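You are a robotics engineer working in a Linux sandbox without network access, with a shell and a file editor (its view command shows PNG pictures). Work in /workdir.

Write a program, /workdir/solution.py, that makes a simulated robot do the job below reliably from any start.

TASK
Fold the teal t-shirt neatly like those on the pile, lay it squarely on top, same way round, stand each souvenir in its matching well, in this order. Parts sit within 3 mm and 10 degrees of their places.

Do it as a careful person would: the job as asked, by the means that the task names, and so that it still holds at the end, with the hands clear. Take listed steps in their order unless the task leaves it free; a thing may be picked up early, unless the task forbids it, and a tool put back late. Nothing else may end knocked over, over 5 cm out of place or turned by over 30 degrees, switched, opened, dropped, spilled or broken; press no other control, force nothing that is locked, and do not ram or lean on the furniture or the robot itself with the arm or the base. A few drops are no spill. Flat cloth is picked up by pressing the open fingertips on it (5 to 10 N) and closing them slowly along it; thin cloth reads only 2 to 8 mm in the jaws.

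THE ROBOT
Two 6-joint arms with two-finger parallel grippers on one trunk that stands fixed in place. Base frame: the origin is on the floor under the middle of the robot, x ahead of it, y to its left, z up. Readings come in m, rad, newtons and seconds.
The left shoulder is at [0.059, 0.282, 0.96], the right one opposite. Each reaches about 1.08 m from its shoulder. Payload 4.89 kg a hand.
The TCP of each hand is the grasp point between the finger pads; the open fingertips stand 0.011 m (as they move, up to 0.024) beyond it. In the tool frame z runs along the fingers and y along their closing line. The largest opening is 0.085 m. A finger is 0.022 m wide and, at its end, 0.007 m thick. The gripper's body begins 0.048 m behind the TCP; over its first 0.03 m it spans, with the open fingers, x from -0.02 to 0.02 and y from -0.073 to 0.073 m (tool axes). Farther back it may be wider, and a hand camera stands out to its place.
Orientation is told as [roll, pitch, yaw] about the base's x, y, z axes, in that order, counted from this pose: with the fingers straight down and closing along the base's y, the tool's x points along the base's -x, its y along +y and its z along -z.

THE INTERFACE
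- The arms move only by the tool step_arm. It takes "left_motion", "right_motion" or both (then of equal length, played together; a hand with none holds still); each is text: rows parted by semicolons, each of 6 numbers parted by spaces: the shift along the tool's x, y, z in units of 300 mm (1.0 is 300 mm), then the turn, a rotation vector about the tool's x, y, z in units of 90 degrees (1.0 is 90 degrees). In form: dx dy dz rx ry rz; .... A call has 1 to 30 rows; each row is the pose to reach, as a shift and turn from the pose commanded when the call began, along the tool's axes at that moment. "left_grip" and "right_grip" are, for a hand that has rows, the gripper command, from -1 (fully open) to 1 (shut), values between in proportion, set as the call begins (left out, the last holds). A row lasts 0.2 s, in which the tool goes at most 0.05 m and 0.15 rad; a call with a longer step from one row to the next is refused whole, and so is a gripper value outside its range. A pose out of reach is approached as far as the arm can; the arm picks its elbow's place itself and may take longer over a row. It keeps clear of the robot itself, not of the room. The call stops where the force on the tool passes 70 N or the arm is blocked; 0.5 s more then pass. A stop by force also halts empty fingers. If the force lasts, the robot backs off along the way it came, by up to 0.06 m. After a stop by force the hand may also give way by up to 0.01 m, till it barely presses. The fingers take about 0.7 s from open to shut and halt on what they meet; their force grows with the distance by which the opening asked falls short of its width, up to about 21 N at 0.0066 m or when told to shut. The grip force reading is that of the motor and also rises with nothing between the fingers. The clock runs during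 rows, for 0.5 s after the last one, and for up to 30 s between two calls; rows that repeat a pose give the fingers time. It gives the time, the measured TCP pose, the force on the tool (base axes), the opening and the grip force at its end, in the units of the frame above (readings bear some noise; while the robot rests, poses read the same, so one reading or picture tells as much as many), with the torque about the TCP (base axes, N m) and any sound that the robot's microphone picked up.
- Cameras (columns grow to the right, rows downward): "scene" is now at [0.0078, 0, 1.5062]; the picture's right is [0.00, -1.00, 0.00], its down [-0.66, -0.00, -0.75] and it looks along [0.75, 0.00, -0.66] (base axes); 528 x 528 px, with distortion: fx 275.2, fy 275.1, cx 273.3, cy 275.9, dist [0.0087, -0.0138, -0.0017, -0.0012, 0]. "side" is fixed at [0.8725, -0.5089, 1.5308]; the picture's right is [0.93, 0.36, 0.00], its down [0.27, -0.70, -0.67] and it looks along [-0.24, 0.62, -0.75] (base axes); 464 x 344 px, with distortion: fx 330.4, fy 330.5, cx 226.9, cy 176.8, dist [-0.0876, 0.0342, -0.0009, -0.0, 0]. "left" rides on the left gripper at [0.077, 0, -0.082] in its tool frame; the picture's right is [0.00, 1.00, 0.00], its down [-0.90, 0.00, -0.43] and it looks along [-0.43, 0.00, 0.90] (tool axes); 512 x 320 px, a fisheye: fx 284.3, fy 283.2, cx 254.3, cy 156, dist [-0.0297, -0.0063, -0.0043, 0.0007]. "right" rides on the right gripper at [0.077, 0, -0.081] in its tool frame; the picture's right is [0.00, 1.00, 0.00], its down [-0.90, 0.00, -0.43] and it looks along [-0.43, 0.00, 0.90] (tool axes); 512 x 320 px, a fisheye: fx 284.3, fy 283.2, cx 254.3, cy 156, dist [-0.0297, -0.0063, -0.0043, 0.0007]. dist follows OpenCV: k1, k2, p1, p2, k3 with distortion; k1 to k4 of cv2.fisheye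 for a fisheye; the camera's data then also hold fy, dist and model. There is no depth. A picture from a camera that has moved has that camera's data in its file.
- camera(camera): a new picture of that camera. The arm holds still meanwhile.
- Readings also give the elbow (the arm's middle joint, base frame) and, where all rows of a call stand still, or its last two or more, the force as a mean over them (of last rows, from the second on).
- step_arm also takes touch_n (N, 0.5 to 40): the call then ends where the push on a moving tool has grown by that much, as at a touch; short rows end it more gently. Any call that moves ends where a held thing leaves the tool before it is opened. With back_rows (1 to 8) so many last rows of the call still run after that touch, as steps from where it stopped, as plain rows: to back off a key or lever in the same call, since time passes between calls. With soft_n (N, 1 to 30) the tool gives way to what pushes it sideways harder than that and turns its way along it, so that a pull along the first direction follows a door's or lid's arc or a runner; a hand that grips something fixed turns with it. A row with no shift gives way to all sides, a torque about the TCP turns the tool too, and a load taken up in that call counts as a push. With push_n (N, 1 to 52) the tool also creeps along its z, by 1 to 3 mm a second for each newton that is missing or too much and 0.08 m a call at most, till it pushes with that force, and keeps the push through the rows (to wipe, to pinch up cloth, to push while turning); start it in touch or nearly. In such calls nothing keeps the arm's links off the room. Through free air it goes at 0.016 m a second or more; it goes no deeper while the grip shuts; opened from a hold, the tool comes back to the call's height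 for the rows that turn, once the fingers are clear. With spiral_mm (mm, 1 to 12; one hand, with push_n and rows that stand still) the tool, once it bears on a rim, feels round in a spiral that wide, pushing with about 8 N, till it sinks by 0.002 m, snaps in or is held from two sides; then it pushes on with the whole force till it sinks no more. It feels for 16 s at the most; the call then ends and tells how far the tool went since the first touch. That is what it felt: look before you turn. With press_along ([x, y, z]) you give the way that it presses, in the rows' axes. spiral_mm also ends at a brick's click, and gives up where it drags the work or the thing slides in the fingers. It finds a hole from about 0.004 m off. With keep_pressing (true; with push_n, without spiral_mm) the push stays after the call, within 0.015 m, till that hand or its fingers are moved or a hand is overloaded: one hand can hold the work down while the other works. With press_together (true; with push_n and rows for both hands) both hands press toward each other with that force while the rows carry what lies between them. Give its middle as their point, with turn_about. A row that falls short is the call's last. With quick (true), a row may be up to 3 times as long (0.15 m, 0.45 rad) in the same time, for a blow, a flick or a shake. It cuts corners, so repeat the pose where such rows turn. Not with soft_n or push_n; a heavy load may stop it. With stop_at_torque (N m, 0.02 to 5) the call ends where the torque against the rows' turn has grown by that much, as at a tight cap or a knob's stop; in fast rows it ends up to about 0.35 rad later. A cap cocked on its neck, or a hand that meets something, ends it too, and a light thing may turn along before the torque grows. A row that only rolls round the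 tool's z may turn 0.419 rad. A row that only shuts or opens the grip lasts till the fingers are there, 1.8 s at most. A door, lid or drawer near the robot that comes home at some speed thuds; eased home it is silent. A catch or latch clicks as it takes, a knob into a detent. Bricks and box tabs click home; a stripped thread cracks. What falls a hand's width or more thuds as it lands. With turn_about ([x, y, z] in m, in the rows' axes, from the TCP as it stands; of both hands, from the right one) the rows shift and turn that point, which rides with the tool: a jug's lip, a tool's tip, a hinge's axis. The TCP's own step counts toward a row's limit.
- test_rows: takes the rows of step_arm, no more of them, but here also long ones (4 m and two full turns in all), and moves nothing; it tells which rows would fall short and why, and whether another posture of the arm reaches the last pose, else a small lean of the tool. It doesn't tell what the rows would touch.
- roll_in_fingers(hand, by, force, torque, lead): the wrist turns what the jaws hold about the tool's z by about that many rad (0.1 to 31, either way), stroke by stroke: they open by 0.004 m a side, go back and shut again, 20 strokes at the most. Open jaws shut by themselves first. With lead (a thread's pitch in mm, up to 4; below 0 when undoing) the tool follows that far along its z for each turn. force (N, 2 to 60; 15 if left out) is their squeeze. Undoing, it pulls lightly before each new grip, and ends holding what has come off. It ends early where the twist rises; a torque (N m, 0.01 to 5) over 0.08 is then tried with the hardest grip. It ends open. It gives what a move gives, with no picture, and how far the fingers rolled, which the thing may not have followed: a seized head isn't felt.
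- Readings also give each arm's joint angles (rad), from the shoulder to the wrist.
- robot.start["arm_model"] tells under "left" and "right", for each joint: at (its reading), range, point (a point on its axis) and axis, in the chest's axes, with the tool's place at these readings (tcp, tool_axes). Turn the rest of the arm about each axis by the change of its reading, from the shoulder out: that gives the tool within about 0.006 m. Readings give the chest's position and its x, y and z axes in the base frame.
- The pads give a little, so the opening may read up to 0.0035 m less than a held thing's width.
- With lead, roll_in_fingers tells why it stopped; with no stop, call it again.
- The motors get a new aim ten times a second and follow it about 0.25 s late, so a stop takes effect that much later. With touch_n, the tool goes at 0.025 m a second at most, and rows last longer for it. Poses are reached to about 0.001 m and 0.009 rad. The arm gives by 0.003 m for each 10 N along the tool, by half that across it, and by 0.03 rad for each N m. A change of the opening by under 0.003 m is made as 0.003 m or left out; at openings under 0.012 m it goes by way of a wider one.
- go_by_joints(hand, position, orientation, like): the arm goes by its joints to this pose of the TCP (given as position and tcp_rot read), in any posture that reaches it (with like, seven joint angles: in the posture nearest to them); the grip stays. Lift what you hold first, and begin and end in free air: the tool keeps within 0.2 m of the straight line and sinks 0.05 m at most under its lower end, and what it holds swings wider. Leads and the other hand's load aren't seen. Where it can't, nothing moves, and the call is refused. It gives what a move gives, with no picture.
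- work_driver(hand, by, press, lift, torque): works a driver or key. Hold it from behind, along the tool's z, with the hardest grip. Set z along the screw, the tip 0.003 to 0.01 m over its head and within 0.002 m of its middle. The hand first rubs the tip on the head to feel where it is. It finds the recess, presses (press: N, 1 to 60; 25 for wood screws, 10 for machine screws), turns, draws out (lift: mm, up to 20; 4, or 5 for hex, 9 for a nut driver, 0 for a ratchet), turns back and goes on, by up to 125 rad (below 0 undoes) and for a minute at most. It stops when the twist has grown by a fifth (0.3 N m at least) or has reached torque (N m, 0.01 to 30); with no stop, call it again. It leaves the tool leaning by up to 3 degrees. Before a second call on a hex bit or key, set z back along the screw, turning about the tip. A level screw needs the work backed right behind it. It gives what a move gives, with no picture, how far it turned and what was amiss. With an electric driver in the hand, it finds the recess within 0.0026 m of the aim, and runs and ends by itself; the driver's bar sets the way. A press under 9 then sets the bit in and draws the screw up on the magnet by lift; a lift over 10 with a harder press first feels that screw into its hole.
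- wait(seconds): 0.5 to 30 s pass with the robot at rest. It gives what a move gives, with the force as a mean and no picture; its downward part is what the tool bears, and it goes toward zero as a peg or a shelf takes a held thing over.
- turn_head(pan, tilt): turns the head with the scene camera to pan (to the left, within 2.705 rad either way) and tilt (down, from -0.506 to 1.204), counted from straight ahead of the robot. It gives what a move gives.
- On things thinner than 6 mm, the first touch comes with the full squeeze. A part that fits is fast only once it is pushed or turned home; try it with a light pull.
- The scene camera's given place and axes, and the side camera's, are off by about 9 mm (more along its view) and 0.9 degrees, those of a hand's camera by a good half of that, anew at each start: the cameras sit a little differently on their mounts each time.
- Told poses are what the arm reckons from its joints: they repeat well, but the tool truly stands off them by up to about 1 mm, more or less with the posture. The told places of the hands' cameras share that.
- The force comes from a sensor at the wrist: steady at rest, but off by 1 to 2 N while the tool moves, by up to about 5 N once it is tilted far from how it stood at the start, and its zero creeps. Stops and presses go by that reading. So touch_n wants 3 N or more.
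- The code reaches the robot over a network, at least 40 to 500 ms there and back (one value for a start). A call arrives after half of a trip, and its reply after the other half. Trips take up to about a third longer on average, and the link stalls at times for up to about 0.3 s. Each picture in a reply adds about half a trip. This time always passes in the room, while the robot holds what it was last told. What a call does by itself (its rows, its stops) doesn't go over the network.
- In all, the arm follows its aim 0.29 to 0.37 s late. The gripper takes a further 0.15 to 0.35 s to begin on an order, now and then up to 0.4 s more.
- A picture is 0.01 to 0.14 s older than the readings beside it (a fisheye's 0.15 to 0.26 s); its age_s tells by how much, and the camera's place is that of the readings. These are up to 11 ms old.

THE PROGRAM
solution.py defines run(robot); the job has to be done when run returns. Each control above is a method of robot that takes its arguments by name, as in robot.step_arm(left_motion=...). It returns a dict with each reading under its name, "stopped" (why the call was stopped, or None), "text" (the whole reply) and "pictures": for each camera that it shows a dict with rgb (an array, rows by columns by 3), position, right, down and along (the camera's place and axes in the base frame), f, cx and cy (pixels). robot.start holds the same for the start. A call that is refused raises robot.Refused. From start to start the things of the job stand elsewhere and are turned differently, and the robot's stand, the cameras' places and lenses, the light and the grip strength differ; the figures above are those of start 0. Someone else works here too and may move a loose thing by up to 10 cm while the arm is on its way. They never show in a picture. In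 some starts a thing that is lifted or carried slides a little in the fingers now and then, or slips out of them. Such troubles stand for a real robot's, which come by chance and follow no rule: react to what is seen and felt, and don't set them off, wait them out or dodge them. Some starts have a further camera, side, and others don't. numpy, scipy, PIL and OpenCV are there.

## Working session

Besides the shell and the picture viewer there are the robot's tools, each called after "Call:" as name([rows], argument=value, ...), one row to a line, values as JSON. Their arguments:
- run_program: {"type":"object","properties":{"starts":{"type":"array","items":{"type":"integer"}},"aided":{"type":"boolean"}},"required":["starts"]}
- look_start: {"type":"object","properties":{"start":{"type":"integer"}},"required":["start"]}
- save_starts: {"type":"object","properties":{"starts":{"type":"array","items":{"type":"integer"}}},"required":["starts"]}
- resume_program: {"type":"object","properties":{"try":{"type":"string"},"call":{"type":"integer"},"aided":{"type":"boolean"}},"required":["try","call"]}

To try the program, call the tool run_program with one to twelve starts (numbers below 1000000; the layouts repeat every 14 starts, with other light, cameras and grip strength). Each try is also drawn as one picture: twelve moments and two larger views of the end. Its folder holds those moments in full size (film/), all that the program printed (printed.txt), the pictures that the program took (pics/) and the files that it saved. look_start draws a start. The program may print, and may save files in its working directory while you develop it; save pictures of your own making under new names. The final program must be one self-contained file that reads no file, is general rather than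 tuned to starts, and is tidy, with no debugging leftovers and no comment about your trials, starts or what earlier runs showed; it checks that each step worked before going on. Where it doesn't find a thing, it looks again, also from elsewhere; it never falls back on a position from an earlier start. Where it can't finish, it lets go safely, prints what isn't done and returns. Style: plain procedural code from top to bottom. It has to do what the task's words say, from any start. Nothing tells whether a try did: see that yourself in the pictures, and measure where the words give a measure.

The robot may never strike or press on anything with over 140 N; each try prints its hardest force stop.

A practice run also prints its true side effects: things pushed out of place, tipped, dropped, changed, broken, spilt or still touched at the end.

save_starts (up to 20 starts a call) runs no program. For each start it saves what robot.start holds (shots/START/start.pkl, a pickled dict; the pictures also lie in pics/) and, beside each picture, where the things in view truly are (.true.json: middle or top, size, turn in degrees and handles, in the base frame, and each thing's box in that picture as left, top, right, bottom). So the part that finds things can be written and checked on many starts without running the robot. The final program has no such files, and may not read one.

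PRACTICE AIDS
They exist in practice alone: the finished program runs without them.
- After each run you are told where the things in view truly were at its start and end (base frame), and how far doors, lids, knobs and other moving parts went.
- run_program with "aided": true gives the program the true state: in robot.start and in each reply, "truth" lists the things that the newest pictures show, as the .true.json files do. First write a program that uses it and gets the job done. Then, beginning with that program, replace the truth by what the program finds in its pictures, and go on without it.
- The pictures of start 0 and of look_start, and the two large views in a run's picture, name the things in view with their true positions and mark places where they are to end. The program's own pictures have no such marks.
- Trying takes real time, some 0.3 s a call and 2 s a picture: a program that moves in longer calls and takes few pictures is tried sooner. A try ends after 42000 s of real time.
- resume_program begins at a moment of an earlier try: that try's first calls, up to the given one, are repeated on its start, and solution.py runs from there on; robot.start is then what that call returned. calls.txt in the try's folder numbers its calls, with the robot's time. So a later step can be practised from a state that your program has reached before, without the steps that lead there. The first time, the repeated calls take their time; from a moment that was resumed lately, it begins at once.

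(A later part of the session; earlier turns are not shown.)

```bash
cd /workdir; cmp solution.py old/final039.py && echo same; python3 dev/convert.py '039_*' 2>&1 | cut -c1-120; python3 dev/judge.py '039_*' 2>&1 | tail -12; cp v/a.png v/laid039.png; cat dev/judge_end.py | head -30; python3 dev/judge_end.py '039_*' 2>&1 | tail -14
```

```text
same
039_start244 ready5 clear12 rope7 spread2 hem2 sides6 half2 fetch3 result1 return2 seat-19
039_start245 ready5 clear12 rope7 spread2 hem2 sides6 half2 fetch3 result1 return2 seat-17
039_start246 ready6 clear10 rope7 spread2 hem2 sides6 half2 fetch3 result1 return2 seat-17
039_start247 ready5 clear13 rope7 spread2 hem2 sides6 half2 fetch3 result1 return2 seat-17
039_start248 ready6 clear12 rope7 spread2 hem2 sides6 half2 fetch2 result1 return2 seat-17
039_start249 ready6 clear28 rope7 spread2 hem2 sides6 half2 fetch3 result1 return2 seat-21
039_start250 ready6 clear12 rope7 spread2 hem2 sides6 half2 fetch2 result1 return2 seat-17
039_start251 ready5 clear12 rope7 spread2 hem2 sides6 half2 fetch2 result1 return2 seat-24
039_start252 ready5 clear10 rope7 spread2 hem2 sides6 half2 fetch3 result1 return3 seat-17
039_start253 ready5 clear18 rope7 spread2 hem2 sides8 half2 fetch2 result1 return2 seat-20
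039_start254 ready5 clear12 rope7 spread2 hem2 sides6 half2 fetch2 result1 return2 seat-17
039_start255 ready5 clear15 rope7 spread2 hem2 sides6 half2 fetch2 result1 return2 seat-17
039_start244    neat? 0.183 0.22 0.211 0.866  x -0.122 0.120 y -0.116 0.101   square? [-0.     0.009] -0.053 -0.003 818 True [ 0.81 -0.28  0.61]
039_start245    neat? 0.176 0.222 0.193 0.903  x -0.124 0.131 y -0.115 0.108   square? [0.009 0.007] -0.042 0.002 825 True [ 0.69 -0.21  0.09]
039_start246    neat? 0.172 0.236 0.212 0.836  x -0.127 0.119 y -0.103 0.100   square? [ 0.005 -0.005] -0.047 -0.002 818 True [ 0.71 -0.26  0.06]
039_start247    neat? 0.19 0.23 0.208 0.884  x -0.125 0.126 y -0.103 0.109   square? [0.004 0.001] -0.048 -0.005 756 True [ 0.71 -0.28  0.6 ]
039_start248    neat? 0.181 0.225 0.209 0.865  x -0.121 0.128 y -0.105 0.107   square? [ 0.006 -0.001] -0.048 0.005 816 True [ 0.8  -0.28  0.25]
039_start249    neat? 0.179 0.226 0.199 0.9  x -0.126 0.119 y -0.114 0.098   square? [0.004 0.007] -0.051 -0.006 775 True [ 0.71 -0.29  0.28]
039_start250    neat? 0.184 0.231 0.204 0.907  x -0.128 0.122 y -0.113 0.111   square? [0.006 0.006] -0.041 -0.003 788 True [ 0.69 -0.22  0.2 ]
039_start251    neat? 0.187 0.219 0.208 0.886  x -0.127 0.117 y -0.110 0.102   square? [0.005 0.002] -0.06 -0.002 777 True [ 0.83 -0.26  0.64]
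039_start252    neat? 0.181 0.236 0.201 0.872  x -0.132 0.118 y -0.095 0.100   square? [ 0.01  -0.007] -0.045 -0.003 830 True [ 0.8  -0.3   0.57]
039_start253    neat? 0.176 0.238 0.195 0.909  x -0.128 0.121 y -0.106 0.100   square? [ 0.006 -0.001] -0.034 -0.004 772 True [ 0.79 -0.29  0.52]
039_start254    neat? 0.174 0.218 0.205 0.855  x -0.119 0.123 y -0.111 0.100   square? [0.001 0.003] -0.05 0.002 818 True [ 0.71 -0.27  0.38]
039_start255    neat? 0.18 0.23 0.2 0.908  x -0.124 0.119 y -0.106 0.103   square? [ 0.002 -0.001] -0.045 0.006 794 True [ 0.71 -0.26  0.3 ]
"""judge_end.py RUNS: top views of the pile after it has been pushed back"""
exec(open('/workdir/dev/load.py').read())
ims=[]
for r in sys.argv[1].split(','):
  for d in sorted(glob.glob('/workdir/runs/'+r),key=lambda d:(d.split('_start')[0],int(d.split('start')[-1]))):
    run=os.path.basename(d); fs=files(run,'return_right')
    if not fs: continue
    pts=cloth_points(load_look(looks(run,'half')[-1]),z=TABLE+0.012)
    state.update(top=PILE_TOP,border=pts[:,1].min()-0.01); state.pop('home',None)
    home=None
    for f in files(run,'fetch_right'):
        w,whole=find_pile(load_look([f])[0])
        if w is not None and whole: home=w; break
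    p=load_look([fs[-1]])[0]; state.update(top=PILE_TOP+0.025,home=home,pile=home); w,_=find_pile(p); step=0.001
    q=(cloth_points([p],square_round(w,0.22),PILE_TOP+0.015)-level(w,0))@spin(UP*w[2])
    print(run,'home',home.round(3),'end',w.round(3),'size %.3f x %.3f'%(np.ptp(q[:,0]),np.ptp(q[:,1])))
    a,b=np.mgrid[0.19:-0.19:-step,0.17:-0.17:-step]
    uv=project(p,placed(np.stack([a,b,0*a],-1),w,0.794)).astype(np.float32)
    im=np.clip(cv2.remap(p['rgb'],uv[...,0],uv[...,1],cv2.INTER_CUBIC)*1.25,0,255).astype(np.uint8)
    P=lambda x,y:(int((0.17-y)/step),int((0.19-x)/step))
    cv2.rectangle(im,P(0.122,0.1075),P(-0.122,-0.1075),(255,255,255),1); cv2.rectangle(im,P(0.137,0.1225),P(-0.137,-0.1225),(255,0,0),1)
    cv2.putText(im,run,(3,12),0,0.45,(255,0,0),1); ims.append(im)
save(ims,4)
039_start244 home [ 0.836 -0.525 -0.463] end [ 0.826 -0.536 -0.563] size 0.244 x 0.217
039_start245 home [ 0.752 -0.735  0.173] end [ 0.745 -0.738  0.14 ] size 0.252 x 0.223
039_start246 home [ 0.743 -0.534  0.224] end [ 0.743 -0.541  0.197] size 0.245 x 0.205
039_start247 home [ 0.851 -0.493  0.558] end [ 0.848 -0.493  0.576] size 0.250 x 0.212
039_start248 home [ 0.873 -0.623  0.21 ] end [ 0.868 -0.628  0.199] size 0.248 x 0.212
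039_start249 home [ 0.808 -0.709  0.222] end [ 0.794 -0.718  0.116] size 0.243 x 0.215
039_start250 home [ 0.77  -0.628  0.2  ] end [ 0.764 -0.634  0.156] size 0.247 x 0.226
039_start251 home [ 0.855 -0.606 -0.404] end [ 0.842 -0.609 -0.56 ] size 0.242 x 0.203
039_start252 home [ 0.892 -0.508 -0.577] end [ 0.881 -0.501 -0.547] size 0.250 x 0.202
039_start253 home [ 0.829 -0.612 -0.244] end [ 0.821 -0.611 -0.337] size 0.248 x 0.202
039_start254 home [ 0.845 -0.62   0.441] end [ 0.846 -0.628  0.406] size 0.243 x 0.214
039_start255 home [ 0.782 -0.615  0.154] end [ 0.78  -0.616  0.142] size 0.245 x 0.210
```

View /workdir/v/laid039.png

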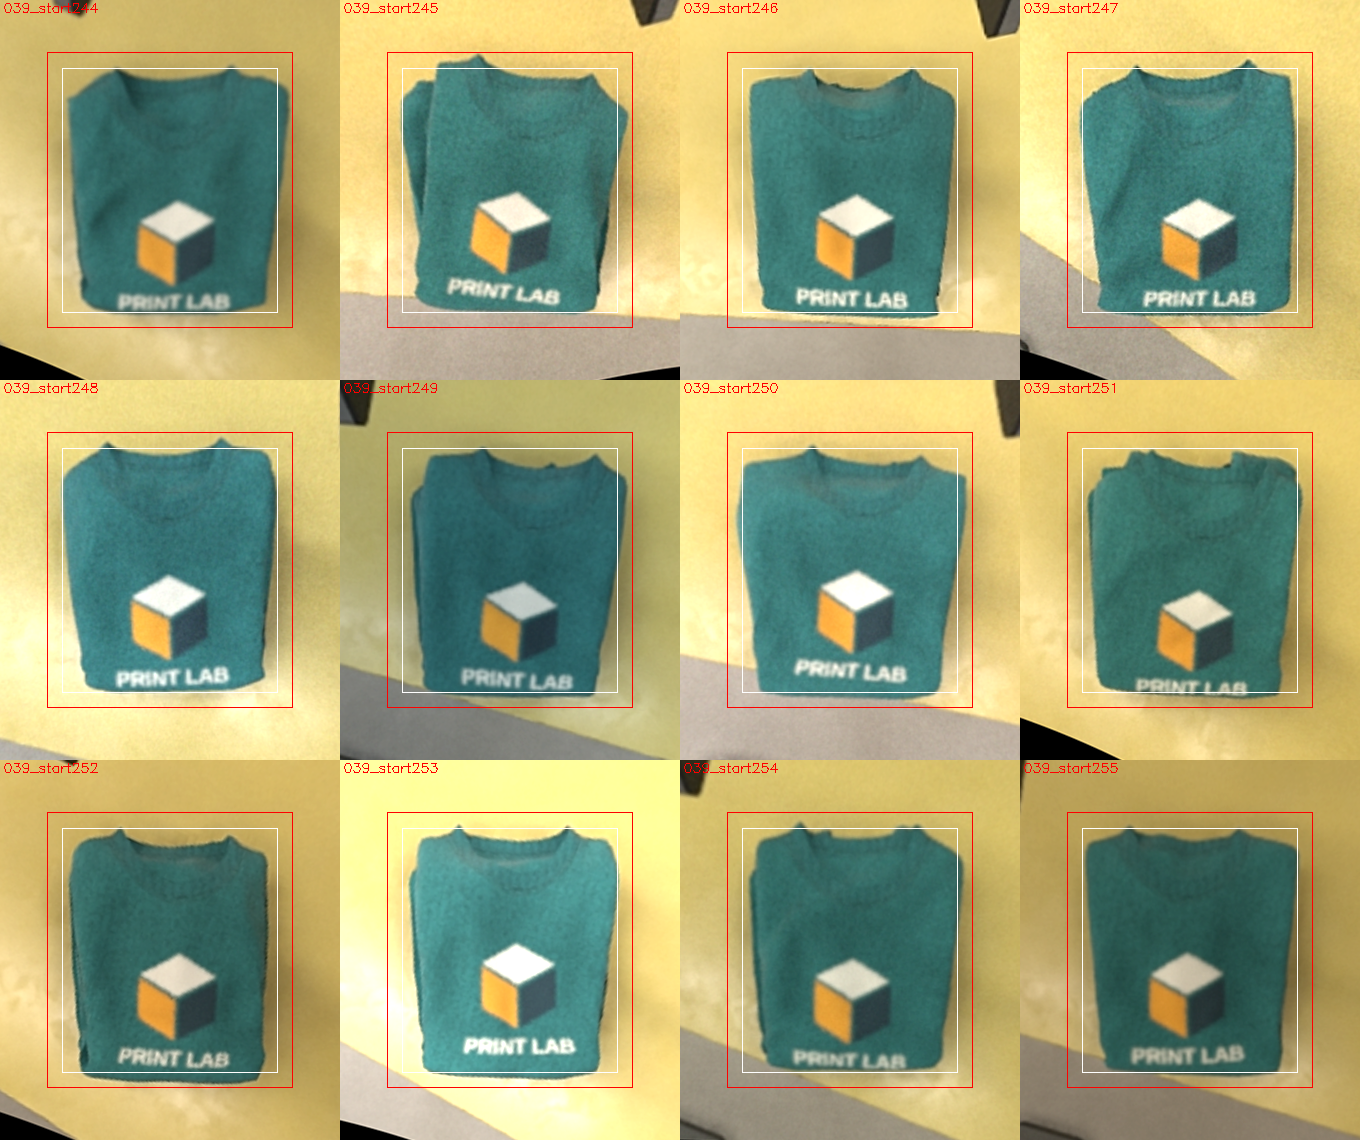

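View /workdir/v/a.png

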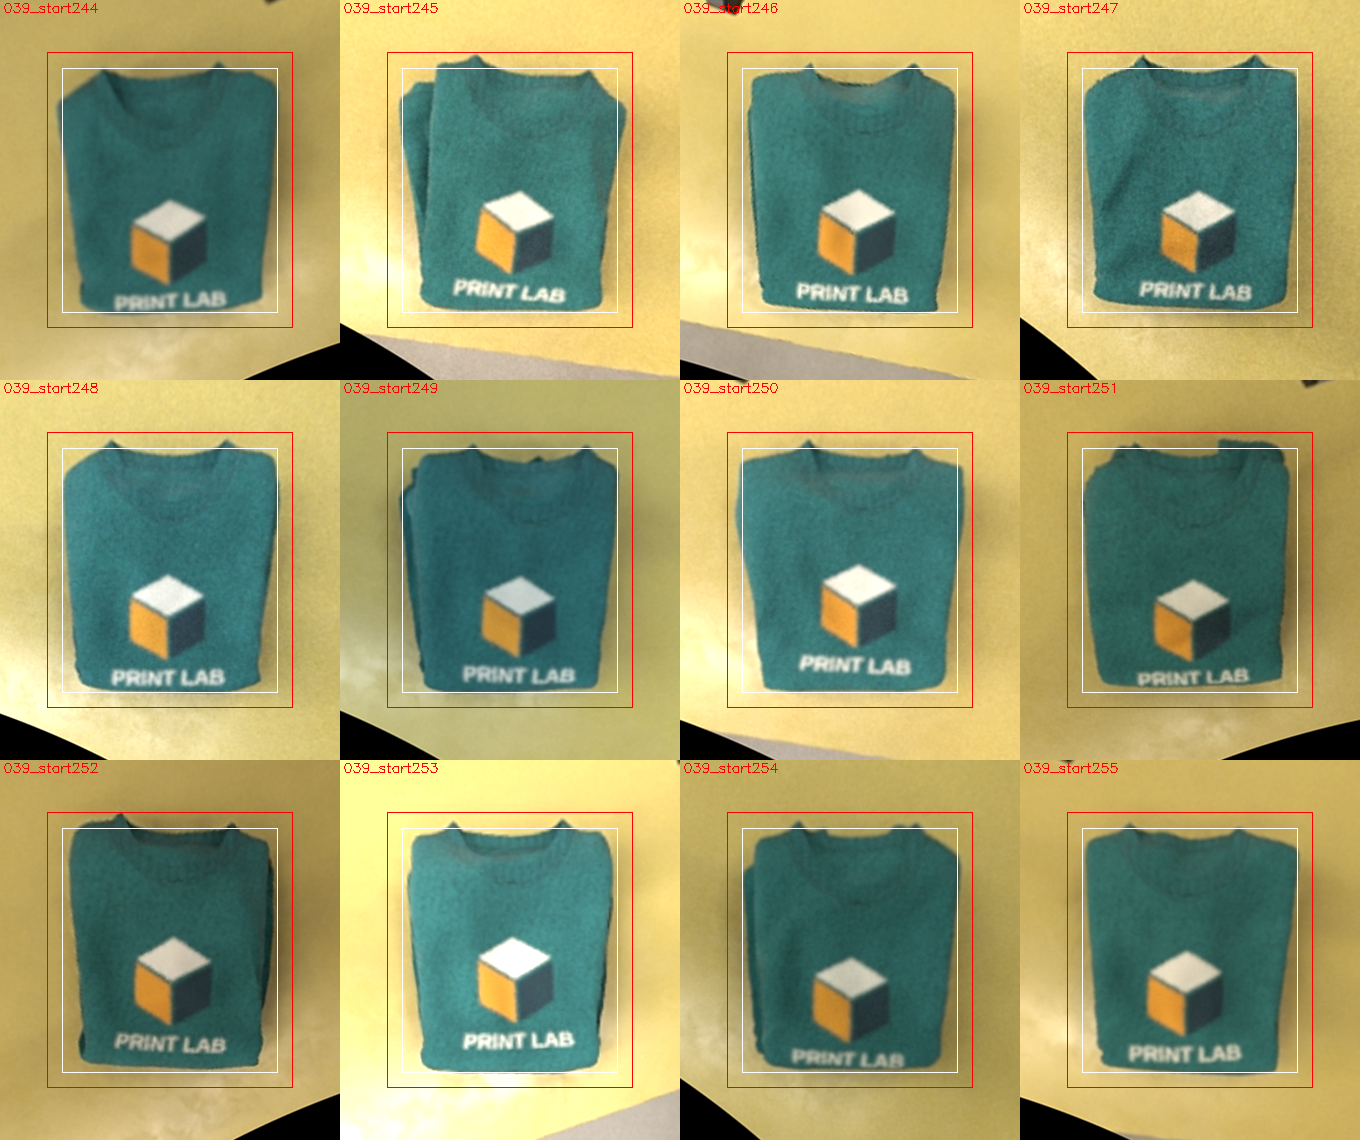

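```bash
cd /workdir; cmp solution.py old/final039.py && echo same; wc -l solution.py; ls runs | grep '^039' ; for n in 244 249 251 253; do echo "== $n"; ls runs/039_start$n; cat runs/039_start$n/printed.txt | tail -15; done; head -20 runs/039_start249/calls.txt
```

```text
same
1855 solution.py
039_start244
039_start245
039_start246
039_start247
039_start248
039_start249
039_start250
039_start251
039_start252
039_start253
039_start254
039_start255
== 244
calls.txt
film
film.png
pics
printed.txt
s001_ready_left.pkl
s002_ready_right.pkl
s003_ready_left.pkl
s004_ready_right.pkl
s005_ready_left.pkl
s006_clear_left.pkl
s007_clear_left.pkl
s008_clear_left.pkl
s009_clear_left.pkl
s010_clear_left.pkl
s011_clear_left.pkl
s012_clear_left.pkl
s013_clear_left.pkl
s014_clear_left.pkl
s015_clear_left.pkl
s016_clear_left.pkl
s017_clear_left.pkl
s018_rope_left.pkl
s019_rope_right.pkl
s020_rope_right.pkl
s021_rope_left.pkl
s022_rope_right.pkl
s023_rope_left.pkl
s024_rope_right.pkl
s025_spread_left.pkl
s026_spread_right.pkl
s027_hem_left.pkl
s028_hem_right.pkl
s029_sides_left.pkl
s030_sides_right.pkl
s031_sides_left.pkl
s032_sides_right.pkl
s033_sides_left.pkl
s034_sides_right.pkl
s035_half_left.pkl
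s036_half_right.pkl
s037_fetch_right.pkl
s038_fetch_right.pkl
s039_fetch_right.pkl
s040_result_right.pkl
s041_return_right.pkl
s042_return_right.pkl
s043_seat-_left.pkl
s044_seat-_left.pkl
s045_seat-_left.pkl
s046_seat-_left.pkl
s047_seat-_left.pkl
s048_seat-_left.pkl
s049_seat-_left.pkl
s050_seat-_left.pkl
s051_seat-_left.pkl
s052_seat-_left.pkl
s053_seat-_left.pkl
s054_seat-_left.pkl
s055_seat-_left.pkl
s056_seat-_left.pkl
s057_seat-_left.pkl
s058_seat-_left.pkl
s059_seat-_left.pkl
s060_seat-_left.pkl
s061_seat-_left.pkl
solution.py
== 249
calls.txt
film
film.png
pics
printed.txt
s001_ready_left.pkl
s002_ready_right.pkl
s003_ready_left.pkl
s004_ready_right.pkl
s005_ready_left.pkl
s006_ready_left.pkl
s007_clear_left.pkl
s008_clear_left.pkl
s009_clear_right.pkl
s010_clear_right.pkl
s011_clear_left.pkl
s012_clear_left.pkl
s013_clear_left.pkl
s014_clear_left.pkl
s015_clear_left.pkl
s016_clear_left.pkl
s017_clear_left.pkl
s018_clear_left.pkl
s019_clear_left.pkl
s020_clear_right.pkl
s021_clear_right.pkl
s022_clear_left.pkl
s023_clear_left.pkl
s024_clear_left.pkl
s025_clear_left.pkl
s026_clear_left.pkl
s027_clear_left.pkl
s028_clear_left.pkl
s029_clear_left.pkl
s030_clear_right.pkl
s031_clear_left.pkl
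s032_clear_left.pkl
s033_clear_left.pkl
s034_clear_left.pkl
s035_rope_left.pkl
s036_rope_right.pkl
s037_rope_right.pkl
s038_rope_left.pkl
s039_rope_right.pkl
s040_rope_left.pkl
s041_rope_right.pkl
s042_spread_left.pkl
s043_spread_right.pkl
s044_hem_left.pkl
s045_hem_right.pkl
s046_sides_left.pkl
s047_sides_right.pkl
s048_sides_left.pkl
s049_sides_right.pkl
s050_sides_left.pkl
s051_sides_right.pkl
s052_half_left.pkl
s053_half_right.pkl
s054_fetch_right.pkl
s055_fetch_right.pkl
s056_fetch_right.pkl
s057_result_right.pkl
s058_return_right.pkl
s059_return_right.pkl
s060_seat-_left.pkl
s061_seat-_left.pkl
s062_seat-_left.pkl
s063_seat-_left.pkl
s064_seat-_left.pkl
s065_seat-_left.pkl
s066_seat-_left.pkl
s067_seat-_left.pkl
s068_seat-_left.pkl
s069_seat-_left.pkl
s070_seat-_left.pkl
s071_seat-_left.pkl
s072_seat-_left.pkl
s073_seat-_left.pkl
s074_seat-_left.pkl
s075_seat-_left.pkl
s076_seat-_left.pkl
s077_seat-_left.pkl
s078_seat-_left.pkl
s079_seat-_left.pkl
s080_seat-_left.pkl
solution.py
== 251
calls.txt
film
film.png
pics
printed.txt
s001_ready_left.pkl
s002_ready_right.pkl
s003_ready_left.pkl
s004_ready_right.pkl
s005_ready_left.pkl
s006_clear_left.pkl
s007_clear_left.pkl
s008_clear_left.pkl
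s009_clear_left.pkl
s010_clear_left.pkl
s011_clear_left.pkl
s012_clear_left.pkl
s013_clear_left.pkl
s014_clear_left.pkl
s015_clear_left.pkl
s016_clear_left.pkl
s017_clear_left.pkl
s018_rope_left.pkl
s019_rope_right.pkl
s020_rope_right.pkl
s021_rope_left.pkl
s022_rope_right.pkl
s023_rope_left.pkl
s024_rope_right.pkl
s025_spread_left.pkl
s026_spread_right.pkl
s027_hem_left.pkl
s028_hem_right.pkl
s029_sides_left.pkl
s030_sides_right.pkl
s031_sides_left.pkl
s032_sides_right.pkl
s033_sides_left.pkl
s034_sides_right.pkl
s035_half_left.pkl
s036_half_right.pkl
s037_fetch_right.pkl
s038_fetch_right.pkl
s039_result_right.pkl
s040_return_right.pkl
s041_return_right.pkl
s042_seat-_left.pkl
s043_seat-_left.pkl
s044_seat-_left.pkl
s045_seat-_left.pkl
s046_seat-_left.pkl
s047_seat-_left.pkl
s048_seat-_left.pkl
s049_seat-_left.pkl
s050_seat-_left.pkl
s051_seat-_left.pkl
s052_seat-_left.pkl
s053_seat-_left.pkl
s054_seat-_left.pkl
s055_seat-_left.pkl
s056_seat-_left.pkl
s057_seat-_left.pkl
s058_seat-_left.pkl
s059_seat-_left.pkl
s060_seat-_left.pkl
s061_seat-_left.pkl
s062_seat-_left.pkl
s063_seat-_left.pkl
s064_seat-_left.pkl
s065_seat-_left.pkl
solution.py
== 253
calls.txt
film
film.png
pics
printed.txt
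s001_ready_left.pkl
s002_ready_right.pkl
s003_ready_left.pkl
s004_ready_right.pkl
s005_ready_left.pkl
s006_clear_right.pkl
s007_clear_right.pkl
s008_clear_left.pkl
s009_clear_left.pkl
s010_clear_left.pkl
s011_clear_left.pkl
s012_clear_left.pkl
s013_clear_left.pkl
s014_clear_left.pkl
s015_clear_left.pkl
s016_clear_left.pkl
s017_clear_left.pkl
s018_clear_left.pkl
s019_clear_left.pkl
s020_clear_left.pkl
s021_clear_left.pkl
s022_clear_left.pkl
s023_clear_left.pkl
s024_rope_left.pkl
s025_rope_right.pkl
s026_rope_right.pkl
s027_rope_left.pkl
s028_rope_right.pkl
s029_rope_left.pkl
s030_rope_right.pkl
s031_spread_left.pkl
s032_spread_right.pkl
s033_hem_left.pkl
s034_hem_right.pkl
s035_sides_left.pkl
s036_sides_right.pkl
s037_sides_left.pkl
s038_sides_right.pkl
s039_sides_left.pkl
s040_sides_right.pkl
s041_sides_left.pkl
s042_sides_right.pkl
s043_half_left.pkl
s044_half_right.pkl
s045_fetch_right.pkl
s046_fetch_right.pkl
s047_result_right.pkl
s048_return_right.pkl
s049_return_right.pkl
s050_seat-_left.pkl
s051_seat-_left.pkl
s052_seat-_left.pkl
s053_seat-_left.pkl
s054_seat-_left.pkl
s055_seat-_left.pkl
s056_seat-_left.pkl
s057_seat-_left.pkl
s058_seat-_left.pkl
s059_seat-_left.pkl
s060_seat-_left.pkl
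s061_seat-_left.pkl
s062_seat-_left.pkl
s063_seat-_left.pkl
s064_seat-_left.pkl
s065_seat-_left.pkl
s066_seat-_left.pkl
s067_seat-_left.pkl
s068_seat-_left.pkl
s069_seat-_left.pkl
solution.py
1 1.7 s step_arm
2 1.8 s camera
3 2.0 s camera
4 4.9 s step_arm
5 5.0 s camera
6 5.2 s camera
7 7.6 s step_arm
8 9.9 s step_arm
9 10.0 s camera
10 12.2 s step_arm
11 12.3 s camera
12 14.4 s step_arm
13 14.5 s camera
14 15.7 s step_arm
15 18.1 s step_arm
16 19.8 s step_arm
17 23.7 s step_arm
18 25.1 s step_arm
19 26.7 s step_arm
20 28.2 s step_arm
```

```bash
cd /workdir; for n in $(seq 244 255); do echo "== $n  calls: $(wc -l < runs/039_start$n/calls.txt)"; grep -i -E 'left the|slip|thud|drop|stopped|fell|refus' runs/039_start$n/calls.txt | cut -c1-220 | head -12; done
```

```text
== 244  calls: 277
== 245  calls: 279
== 246  calls: 271
== 247  calls: 271
== 248  calls: 276
== 249  calls: 355
== 250  calls: 274
== 251  calls: 296
== 252  calls: 271
== 253  calls: 323
== 254  calls: 274
== 255  calls: 288
```

```bash
cd /workdir; cmp runs/039_start244/solution.py solution.py && echo "ran == delivered"; diff runs/039_start244/solution.py solution.py | head -60; grep -n -E 'pickle|open\(|imwrite|\.save|truth|import ' solution.py | head -30; ls -la --time-style=full-iso runs/039_start244 | head -12; grep -l 'pkl' *.py *.sh tools/* 2>/dev/null | head -20
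```

```text
ran == delivered
7:from itertools import product
9:import cv2
10:import numpy as np
11:from scipy.ndimage import binary_fill_holes
12:from scipy.spatial.transform import Rotation
total 30664
drwxr-xr-x   4 agent agent    4096 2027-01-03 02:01:28.416901122 +0000 .
drwxr-xr-x 332 agent agent   12288 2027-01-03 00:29:57.031474985 +0000 ..
-rw-r--r--   1 agent agent    5518 1970-01-01 00:00:00.000000000 +0000 calls.txt
drwxr-xr-x   2 agent agent    4096 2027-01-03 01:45:55.179667240 +0000 film
-rw-r--r--   1 agent agent 1043804 1970-01-01 00:00:00.000000000 +0000 film.png
drwxr-xr-x   2 agent agent    4096 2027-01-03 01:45:29.211885106 +0000 pics
-rw-r--r--   1 agent agent       0 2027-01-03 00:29:12.389200659 +0000 printed.txt
-rw-r--r--   1 agent agent  492364 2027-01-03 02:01:28.408193936 +0000 s001_ready_left.pkl
-rw-r--r--   1 agent agent  492367 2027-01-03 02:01:28.408457596 +0000 s002_ready_right.pkl
-rw-r--r--   1 agent agent  492537 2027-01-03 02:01:28.408630256 +0000 s003_ready_left.pkl
-rw-r--r--   1 agent agent  492540 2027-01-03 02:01:28.408784436 +0000 s004_ready_right.pkl
```

```bash
cd /workdir; grep -n '^def \|^class ' solution.py; sed -n '/^def run/,$p' solution.py
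```

```text
26:class Setback(Exception):
32:def vec(*values):
36:def unit(v):
40:def dist(a, b):
45:def level(p, z):
50:def heading(angle):
55:def bearing(v):
60:def wrap(angle, period=2 * np.pi):
64:def spin(rotvec):
69:def angle_between(a, b):
73:def down(yaw=0.0, tilt=0.0, roll=0.0):
78:def blend(a, b, share):
84:def tip_depth(gap):
89:def tips_at(point, axes, gap=0.0):
96:def arm_base(hand):
100:def outward(hand, p):
105:def posture(hand, p, axes):
121:def reachable(hand, p, axes, limit=0.806):
128:def raised(hand, pose, z):
136:def least_tilt(hand, tip, yaw, rise=0.04):
146:def call(control, **arguments):
154:def measured(hand):
160:def opening(hand):
164:def force(hand):
168:def aim(hand):
173:def play(paths, grips=None, **options):
190:def move(ways, speed=0.2, turn=0.7, grips=None, settle=0, **options):
210:def grip(grips, rows=3):
215:def travel(goals, height=0.86, grips=None, speed=0.35, settle=0):
232:def within_reach(hand, pose):
240:def rest_pose(hand):
246:def photo(hand):
252:def prepared(hand, picture, tool):
268:def remounted(picture, error):
274:def fisheye(picture, angle):
279:def project(picture, points):
288:def rays(picture, pixels):
298:def on_level(picture, pixels, z):
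304:def sample(image, pixels, outside=0.0):
311:def square_round(p, half):
316:def blobs(mask, least):
323:def morph(mask, operation, size):
328:def at_border(mask):
332:def pixels_of(mask):
336:def solve(misses, start, guess, spread, tolerance, rounds=4):
348:def normals_of(points, onward):
354:def edge_fit(image, outline, start, guess, spread, reaches, least):
379:def finger_edges(gap):
394:def mount_error(picture, gap):
416:def block(x, y, *heights):
421:def turned(*rings):
445:def placed(points, where, z):
450:def well_rims(names):
466:def top_view(picture, image, box, step, z):
473:def fit_stand(picture, guess):
495:def find_stand(picture):
509:def own_fingers(picture):
516:def teal(picture):
522:def masks_of(picture, name):
543:def fit_silhouette(picture, patch, shape, z, yaws):
562:def resting(name, rest):
568:def patches_of(picture, name):
581:def floor_under(picture, patch):
590:def frame_of(name, spot):
596:def vase_doubt(picture, patch, spot):
611:def find_souvenir(picture, name):
632:def well_of(name):
638:def looks_seated(picture, name):
647:def table_reach(picture, box, way):
663:def make_way(hand):
670:def view_from(x, y):
680:def looking_at(hand, point, height, yaw=None, aside=0.3):
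691:def survey(names):
706:def hand_hull(gap):
718:def obstacles(skip):
730:def room(points, boxes):
738:def middle_of(name, spot):
744:def carried(pose, before, after):
750:def grasps(name):
768:def backed(pose, length=0.065):
773:def serves(hand, pose, rise):
780:def plan_carry(name, spots):
804:def free_spots(name, xs, ys, nearest, rest=UPRIGHT, yaws=None):
814:def middle_ground():
819:def plan_step(name, spots):
840:def holding(hand, width):
845:def confirmed(name, before, found):
862:def take(name, plan):
891:def let_go(hand, gap):
897:def bring(hand, name, put, above=0.0):
907:def set_down(hand, put):
914:def look_at_stand(hand, well=None):
928:def insert(hand, name, put):
954:def relocate(name, hand):
966:def look_from_above(name):
975:def neighbour(name):
982:def carry(name, spots):
1019:def seat(name):
1032:def stand_grasp(where, end, yaw, tilt):
1038:def plan_slide(goal):
1056:def slide_stand(goal, tolerance):
1080:def lane_distance(p, a, b):
1087:def clear_lane(goal, border):
1123:def find_pile(picture):
1145:def view_of_pile(place):
1152:def look_at_pile():
1166:def plan_shove(goal, face):
1195:def shove_pile(goals):
1216:def return_pile():
1232:def cloth_points(pictures, box=WORK_AREA, z=TABLE + 0.003):
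1243:def find_shirt(x=0.78, y=MIDDLE, box=WORK_AREA, z=TABLE + 0.003):
1255:def corner(points, way):
1262:def holds(hand):
1267:def tips(hand):
1273:def pinch_pose(hand, spot, across, gap, least=0.0):
1285:def hover(poses, gap):
1292:def pinch(poses):
1310:def pinch_at(poses, gap):
1320:def pinch_corners(corners, bite, gap):
1344:def tipped(hand, tip, axes):
1352:def held_at(hand, tip, yaw, tilt):
1359:def both(x, height, width, inward, tilt, y=MIDDLE):
1365:def haul(steps, speed=0.22, settle=0):
1374:def release(hands, gap=0.04):
1380:def draw_taut(x, height, widths, inward, tilt):
1391:def lay_away(length, end, width, inward):
1401:def pick_up(side):
1413:def string_out(hand, side):
1431:def rope_ends():
1440:def near_corners(points):
1445:def shows_hem(points):
1456:def spread_out(corners):
1478:def take_hem(corners):
1486:def put_down():
1508:def swing(start, end, rise):
1515:def lay_face_down(width):
1525:def find_neck(points, along, last=None):
1541:def shirt_axis(points):
1549:def shows_print(pictures, points):
1560:def lies_spread(points, least_hem):
1570:def lay_flat():
1588:def turn_in(spots, ends, outwards, gap):
1615:def fold_side(points, neck, along, hand, bite, gap):
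1634:def fold_sides(points):
1648:def carry_hem(spots, poses, shift, height):
1656:def fold_half(points, neck, along):
1677:def packet_fold(points):
1687:def is_neat(points):
1695:def holding_fold(middle, yaw, tilt, half, gap=0.0):
1702:def over_pile(pile, half, *way):
1713:def ready_for_packet(pile):
1720:def fetch_pile():
1738:def lay_on_pile(points):
1756:def lies_squarely(picture, pile):
1771:def get_ready():
1785:def clear_table():
1793:def fold_and_pile(last_try):
1809:def trouble_with(step, *arguments):
1820:def do_shirt():
1836:def run(robot):
def run(robot):
    """Do the job, and print what could not be done."""
    state.update(robot=robot, reading=robot.start, mount={}, table_colour={}, seated=[], hemmed_in=set(), heap=[],
                 top=PILE_TOP, loose_end='right')
    state['aim'] = {hand: measured(hand) for hand in HANDS}
    trouble = trouble_with(get_ready)
    if trouble:
        print('Not done: the shirt and the souvenirs;', trouble)
        return
    troubles = {'the shirt': trouble_with(do_shirt)}
    if 'home' in state:
        troubles['the pile'] = trouble_with(return_pile)
    troubles['the stand'] = trouble_with(slide_stand, state['stand_home'], 0.006)
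    for name in 2 * list(SOUVENIRS):
        if name not in state['seated']:
            troubles['the ' + name] = trouble_with(seat, name)
    travel({hand: rest_pose(hand) for hand in HANDS}, 0.9, {hand: WIDE for hand in HANDS})
    for what, trouble in troubles.items():
        if trouble:
            print('Not done:', what + ';', trouble)
```

View /workdir/runs/039_start249/film.png

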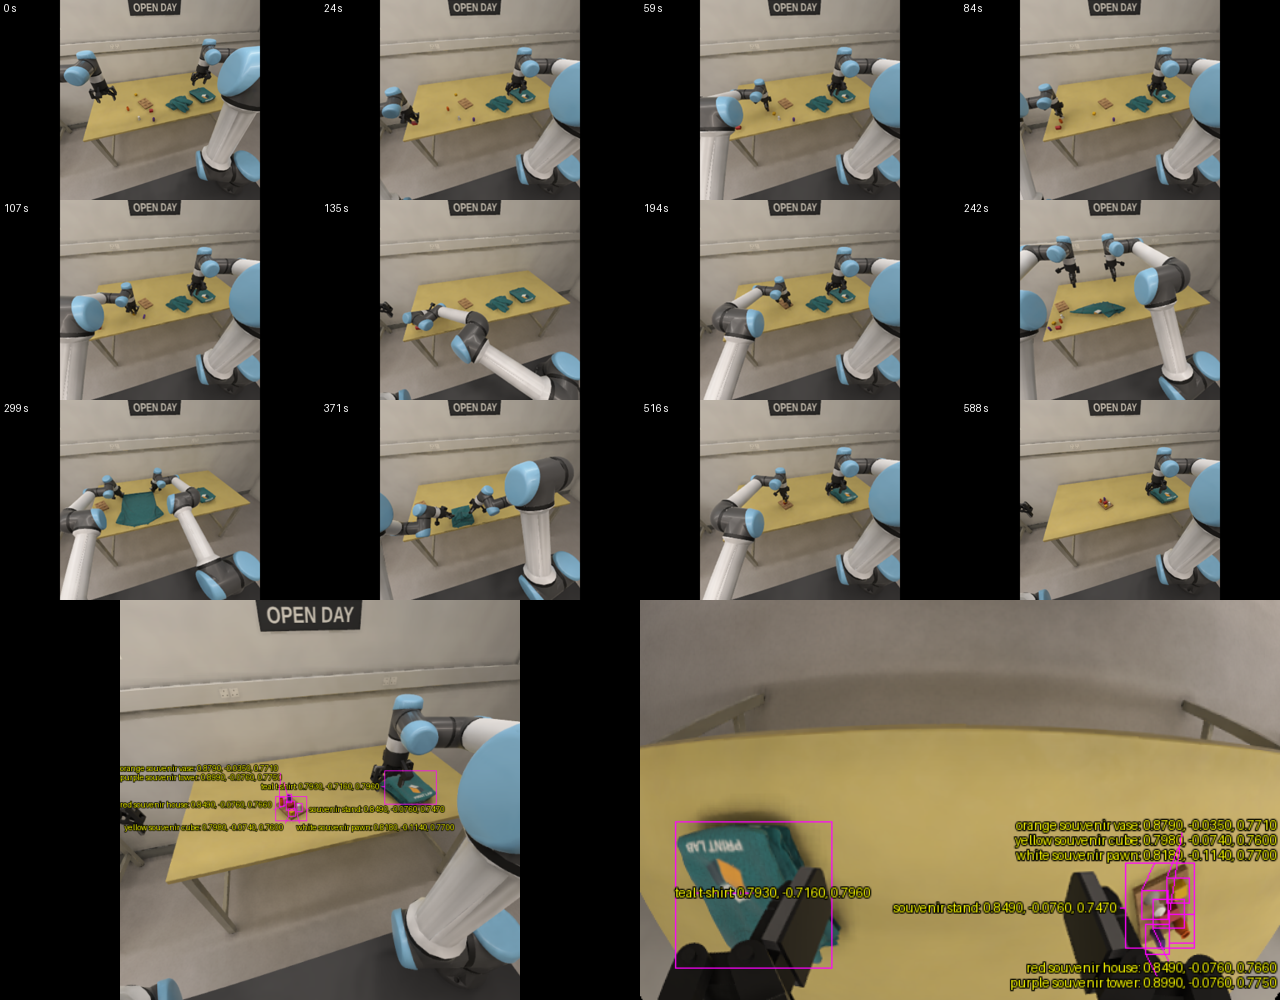

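```bash
cd /workdir; sed -n '840,1030p' solution.py
```

```text
def holding(hand, width):
    """Whether the fingers have closed on something of this width."""
    return abs(opening(hand) - width) < 0.0045


def confirmed(name, before, found):
    """The better of two sightings of a souvenir, its yaw counted as in the first; or None if they disagree."""
    if found is None:
        return None
    worse = found['misfit'] > 0.0012 > before['misfit'] or before['rest'] is not UPRIGHT
    if worse and dist(middle_of(name, found), middle_of(name, before)) < 0.012:
        return before
    if len(SOUVENIRS[name]['widths']) == 1 and abs(found['rest'][2, 2]) > 0.9:
        found['where'][2] = before['where'][2]
    elif found['rest'] is UPRIGHT:
        period = np.pi if name == 'house' else np.pi / 2
        found['where'][2] = before['where'][2] + wrap(found['where'][2] - before['where'][2], period)
    first, second = frame_of(name, before), frame_of(name, found)
    agree = np.linalg.norm(second[0] - first[0]) < 0.012 and angle_between(second[1], first[1]) < 0.35
    return found if agree else None


def take(name, plan):
    """Look at a souvenir from close by and grasp it. Returns the tool's pose, or None if that has to be redone."""
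    def approach():
        make_way(hand)
        travel({hand: backed(plan['pick'])}, 0.84, {hand: plan['gap']}, settle=2)

    hand, before = plan['hand'], state[name]
    approach()
    found = confirmed(name, before, find_souvenir(photo(hand), name))
    if found is None:
        # It has been moved, or this view is a poor one: a look from above decides.
        look_from_above(name)
        found = confirmed(name, before, state[name])
        if found is None or dist(state[name]['where'], before['where']) > 0.006:
            return None
        approach()
    state[name] = found
    pick = carried(plan['pick'], frame_of(name, before), frame_of(name, found))
    move({hand: backed(pick, 0.04)}, 0.12)
    if move({hand: pick}, 0.025, touch_n=8):
        grip({hand: 0.0})
        if holding(hand, plan['width']):
            return pick
    else:
        state['hemmed_in'].add(name)
    let_go(hand, plan['gap'])
    return None


def let_go(hand, gap):
    """Open the fingers and draw them back."""
    grip({hand: gap}, 2)
    move({hand: backed(aim(hand))}, 0.2, settle=2)


def bring(hand, name, put, above=0.0):
    """Carry what the hand holds to above a pose, clear of all that stands along the way. Tells if it still holds it."""
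    boxes, start, width = obstacles(name), aim(hand), opening(hand)
    way = np.linspace(start[0], put[0], 20)
    passed = [box[5] for box in boxes if min(dist(p, box) for p in way) < 0.06 + np.hypot(box[3], box[4])]
    height = max(passed + [TABLE]) + 0.015 + max(start[0][2] - state[name]['floor'], 0.04)
    travel({hand: raised(hand, put, max(height, put[0][2] + above))}, height, speed=0.22, settle=2)
    return opening(hand) > width - 0.004


def set_down(hand, put):
    """Lower what the hand holds till it bears on something. Returns how far above the pose that was."""
    move({hand: (put[0] + UP * 0.012, put[1])}, 0.12)
    move({hand: (put[0] - UP * 0.005, put[1])}, 0.025, touch_n=4)
    return measured(hand)[0][2] - put[0][2]


def look_at_stand(hand, well=None):
    """Measure the stand anew from where the hand is. Tells whether it was seen, with the named well."""
    picture = photo(hand)
    where, wells = fit_stand(picture, state['stand'])
    if not (well in wells if well else len(wells) >= max(3 - len(state['seated']), 1)):
        where = find_stand(picture)
    if where is not None:
        where[2] = state['stand'][2] + wrap(where[2] - state['stand'][2])
        state['stand'] = where
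    for name in state['seated']:
        state[name]['where'] = well_of(name)
    return where is not None


def insert(hand, name, put):
    """Lower a held souvenir into its well, feeling round for the well if it bears on the rim."""
    for _ in range(3):
        before = level(state['stand'], 0), spin(UP * state['stand'][2])
        if not look_at_stand(hand, name):
            return False
        after = level(state['stand'], 0), spin(UP * state['stand'][2])
        put = carried(put, before, after)
        if dist(before[0], after[0]) < 0.01 or not reachable(hand, *put):
            break
        travel({hand: raised(hand, put, aim(hand)[0][2])}, aim(hand)[0][2], speed=0.2, settle=2)
    if not reachable(hand, *put):
        return False
    move({hand: (put[0] + UP * 0.045, put[1])}, 0.15)
    above = set_down(hand, put)
    if name == 'pawn':
        # Held by its head, it would swivel if it were dragged, so it is lifted for each try.
        for way in np.radians([0, 180, 60, 240, 120, 300]):
            if above > 0.003:
                above = set_down(hand, (put[0] + put[1] @ heading(way) * [0.002, 0.002, 0], put[1]))
    elif above > 0.003:
        play({hand: [aim(hand)] * 3}, push_n=8, spiral_mm=4, press_along=list(aim(hand)[1].T @ -UP))
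        above = measured(hand)[0][2] - put[0][2]
    return above < 0.003


def relocate(name, hand):
    """Find a souvenir again: from where the hand is, from above its last place, or else from all over the table."""
    found = find_souvenir(photo(hand), name)
    if found is None:
        travel({hand: looking_at(hand, level(aim(hand)[0], TABLE), 0.24)}, 0.86, {hand: WIDE}, settle=2)
        found = find_souvenir(photo(hand), name)
    if found is None:
        survey([name])
    else:
        state[name] = found


def look_from_above(name):
    """Measure a souvenir anew from close above its last place."""
    middle = middle_of(name, state[name])
    hand = 'left' if middle[1] > -0.1 else 'right'
    make_way(hand)
    travel({hand: looking_at(hand, middle, 0.18)}, 0.86, {hand: WIDE}, settle=2)
    relocate(name, hand)


def neighbour(name):
    """The nearest loose souvenir within the fingers' span of this one, or None."""
    gaps = {other: dist(middle_of(other, state[other]), middle_of(name, state[name]))
            for other in SOUVENIRS if other != name and other not in state['seated']}
    return min((other for other in gaps if gaps[other] < 0.07), key=gaps.get, default=None)


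def carry(name, spots):
    """One step of a souvenir toward the spots: look, grasp, carry, set down, let go and look again."""
    # If the fingers met something on their last way to it, its neighbour is carried off first.
    other = neighbour(name) if name in state['hemmed_in'] else None
    state['hemmed_in'].discard(name)
    if other:
        name, spots = other, free_spots(other, *middle_ground(), (0.75, 0.15))
    if state[name]['rest'] is not UPRIGHT:
        look_from_above(name)
    plan = plan_step(name, spots)
    hand, spot = plan['hand'], plan['spot']
    pick = take(name, plan)
    if pick is None:
        return
    put = carried(pick, frame_of(name, state[name]), frame_of(name, spot))
    held = bring(hand, name, put, 0.065 * ('well' in spot))
    inserted = held and 'well' in spot and insert(hand, name, put)
    if held and 'well' in spot and not inserted:
        move({hand: raised(hand, aim(hand), aim(hand)[0][2] + 0.03)}, 0.1)
        held, spot, put = bring(hand, name, pick), state[name], pick
    if not held:
        travel({hand: looking_at(hand, level(aim(hand)[0], TABLE), 0.24)}, 0.86, {hand: WIDE}, settle=2)
    else:
        if not inserted:
            set_down(hand, put)
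        let_go(hand, plan['width'] + 0.009)
        state[name] = dict(spot, where=well_of(name) if inserted else spot['where'], misfit=0.002)
    if inserted and not looks_seated(photo(hand), name):
        travel({hand: looking_at(hand, level(well_of(name), STAND_TOP), 0.2)}, 0.86, {hand: WIDE}, settle=2)
        look_at_stand(hand)
        inserted = looks_seated(photo(hand), name)
    if inserted:
        state['seated'].append(name)
    else:
        relocate(name, hand)


def seat(name):
    """Stand a souvenir in its well."""
    for _ in range(10):
        well, count = well_of(name), {'house': 2, 'cube': 4, 'tower': 4}.get(name, 12)
        yaws = sorted(well[2] + np.arange(count) * 2 * np.pi / count,
                      key=lambda yaw: abs(wrap(yaw - state[name]['where'][2])))
        carry(name, [dict(where=vec(*well[:2], yaw), rest=UPRIGHT, floor=STAND_TOP - WELL_DEPTH, well=True)
                     for yaw in yaws])
        if name in state['seated']:
            return
    raise Setback('the %s is not in its well' % name)
```

```bash
cd /workdir; for n in $(seq 244 255); do echo -n "$n: "; ls runs/039_start$n/*.pkl | sed 's/.*s[0-9]*_//; s/_.*//' | uniq -c | awk '{printf "%s=%s ", $2, $1}'; echo; done; ls runs/039_start249/pics | head -8; ls runs/039_start249/film; cat runs/039_start249/pics/$(ls runs/039_start249/pics | grep json | head -1)
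```

```text
244: ready=5 clear=12 rope=7 spread=2 hem=2 left.pkl=1 right.pkl=1 left.pkl=1 right.pkl=1 left.pkl=1 right.pkl=1 half=2 fetch=3 result=1 return=2 seat-=19 
245: ready=5 clear=12 rope=7 spread=2 hem=2 left.pkl=1 right.pkl=1 left.pkl=1 right.pkl=1 left.pkl=1 right.pkl=1 half=2 fetch=3 result=1 return=2 seat-=17 
246: ready=6 clear=10 rope=7 spread=2 hem=2 left.pkl=1 right.pkl=1 left.pkl=1 right.pkl=1 left.pkl=1 right.pkl=1 half=2 fetch=3 result=1 return=2 seat-=17 
247: ready=5 clear=13 rope=7 spread=2 hem=2 left.pkl=1 right.pkl=1 left.pkl=1 right.pkl=1 left.pkl=1 right.pkl=1 half=2 fetch=3 result=1 return=2 seat-=17 
248: ready=6 clear=12 rope=7 spread=2 hem=2 left.pkl=1 right.pkl=1 left.pkl=1 right.pkl=1 left.pkl=1 right.pkl=1 half=2 fetch=2 result=1 return=2 seat-=17 
249: ready=6 clear=28 rope=7 spread=2 hem=2 left.pkl=1 right.pkl=1 left.pkl=1 right.pkl=1 left.pkl=1 right.pkl=1 half=2 fetch=3 result=1 return=2 seat-=21 
250: ready=6 clear=12 rope=7 spread=2 hem=2 left.pkl=1 right.pkl=1 left.pkl=1 right.pkl=1 left.pkl=1 right.pkl=1 half=2 fetch=2 result=1 return=2 seat-=17 
251: ready=5 clear=12 rope=7 spread=2 hem=2 left.pkl=1 right.pkl=1 left.pkl=1 right.pkl=1 left.pkl=1 right.pkl=1 half=2 fetch=2 result=1 return=2 seat-=24 
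252: ready=5 clear=10 rope=7 spread=2 hem=2 left.pkl=1 right.pkl=1 left.pkl=1 right.pkl=1 left.pkl=1 right.pkl=1 half=2 fetch=3 result=1 return=3 seat-=17 
253: ready=5 clear=18 rope=7 spread=2 hem=2 left.pkl=1 right.pkl=1 left.pkl=1 right.pkl=1 left.pkl=1 right.pkl=1 left.pkl=1 right.pkl=1 half=2 fetch=2 result=1 return=2 seat-=20 
254: ready=5 clear=12 rope=7 spread=2 hem=2 left.pkl=1 right.pkl=1 left.pkl=1 right.pkl=1 left.pkl=1 right.pkl=1 half=2 fetch=2 result=1 return=2 seat-=17 
255: ready=5 clear=15 rope=7 spread=2 hem=2 left.pkl=1 right.pkl=1 left.pkl=1 right.pkl=1 left.pkl=1 right.pkl=1 half=2 fetch=2 result=1 return=2 seat-=17 
000_left.json
000_left.png
000_right.json
000_right.png
000_scene.json
000_scene.png
000_side.json
000_side.png
00_0s.png
01_24s.png
02_59s.png
03_84s.png
04_107s.png
05_135s.png
06_194s.png
07_242s.png
08_299s.png
09_371s.png
10_516s.png
11_588s.png
{"position": [0.5496, 0.1802, 1.1206], "right": [0.0029, 1.0, -0.0003], "down": [0.9037, -0.0025, 0.4282], "along": [0.4281, -0.0015, -0.9037], "f": 284.3, "cx": 254.3, "cy": 156.0, "fy": 283.2, "dist": [-0.0297, -0.0063, -0.0043, 0.0007], "model": "fisheye", "age_s": 0.211}
```

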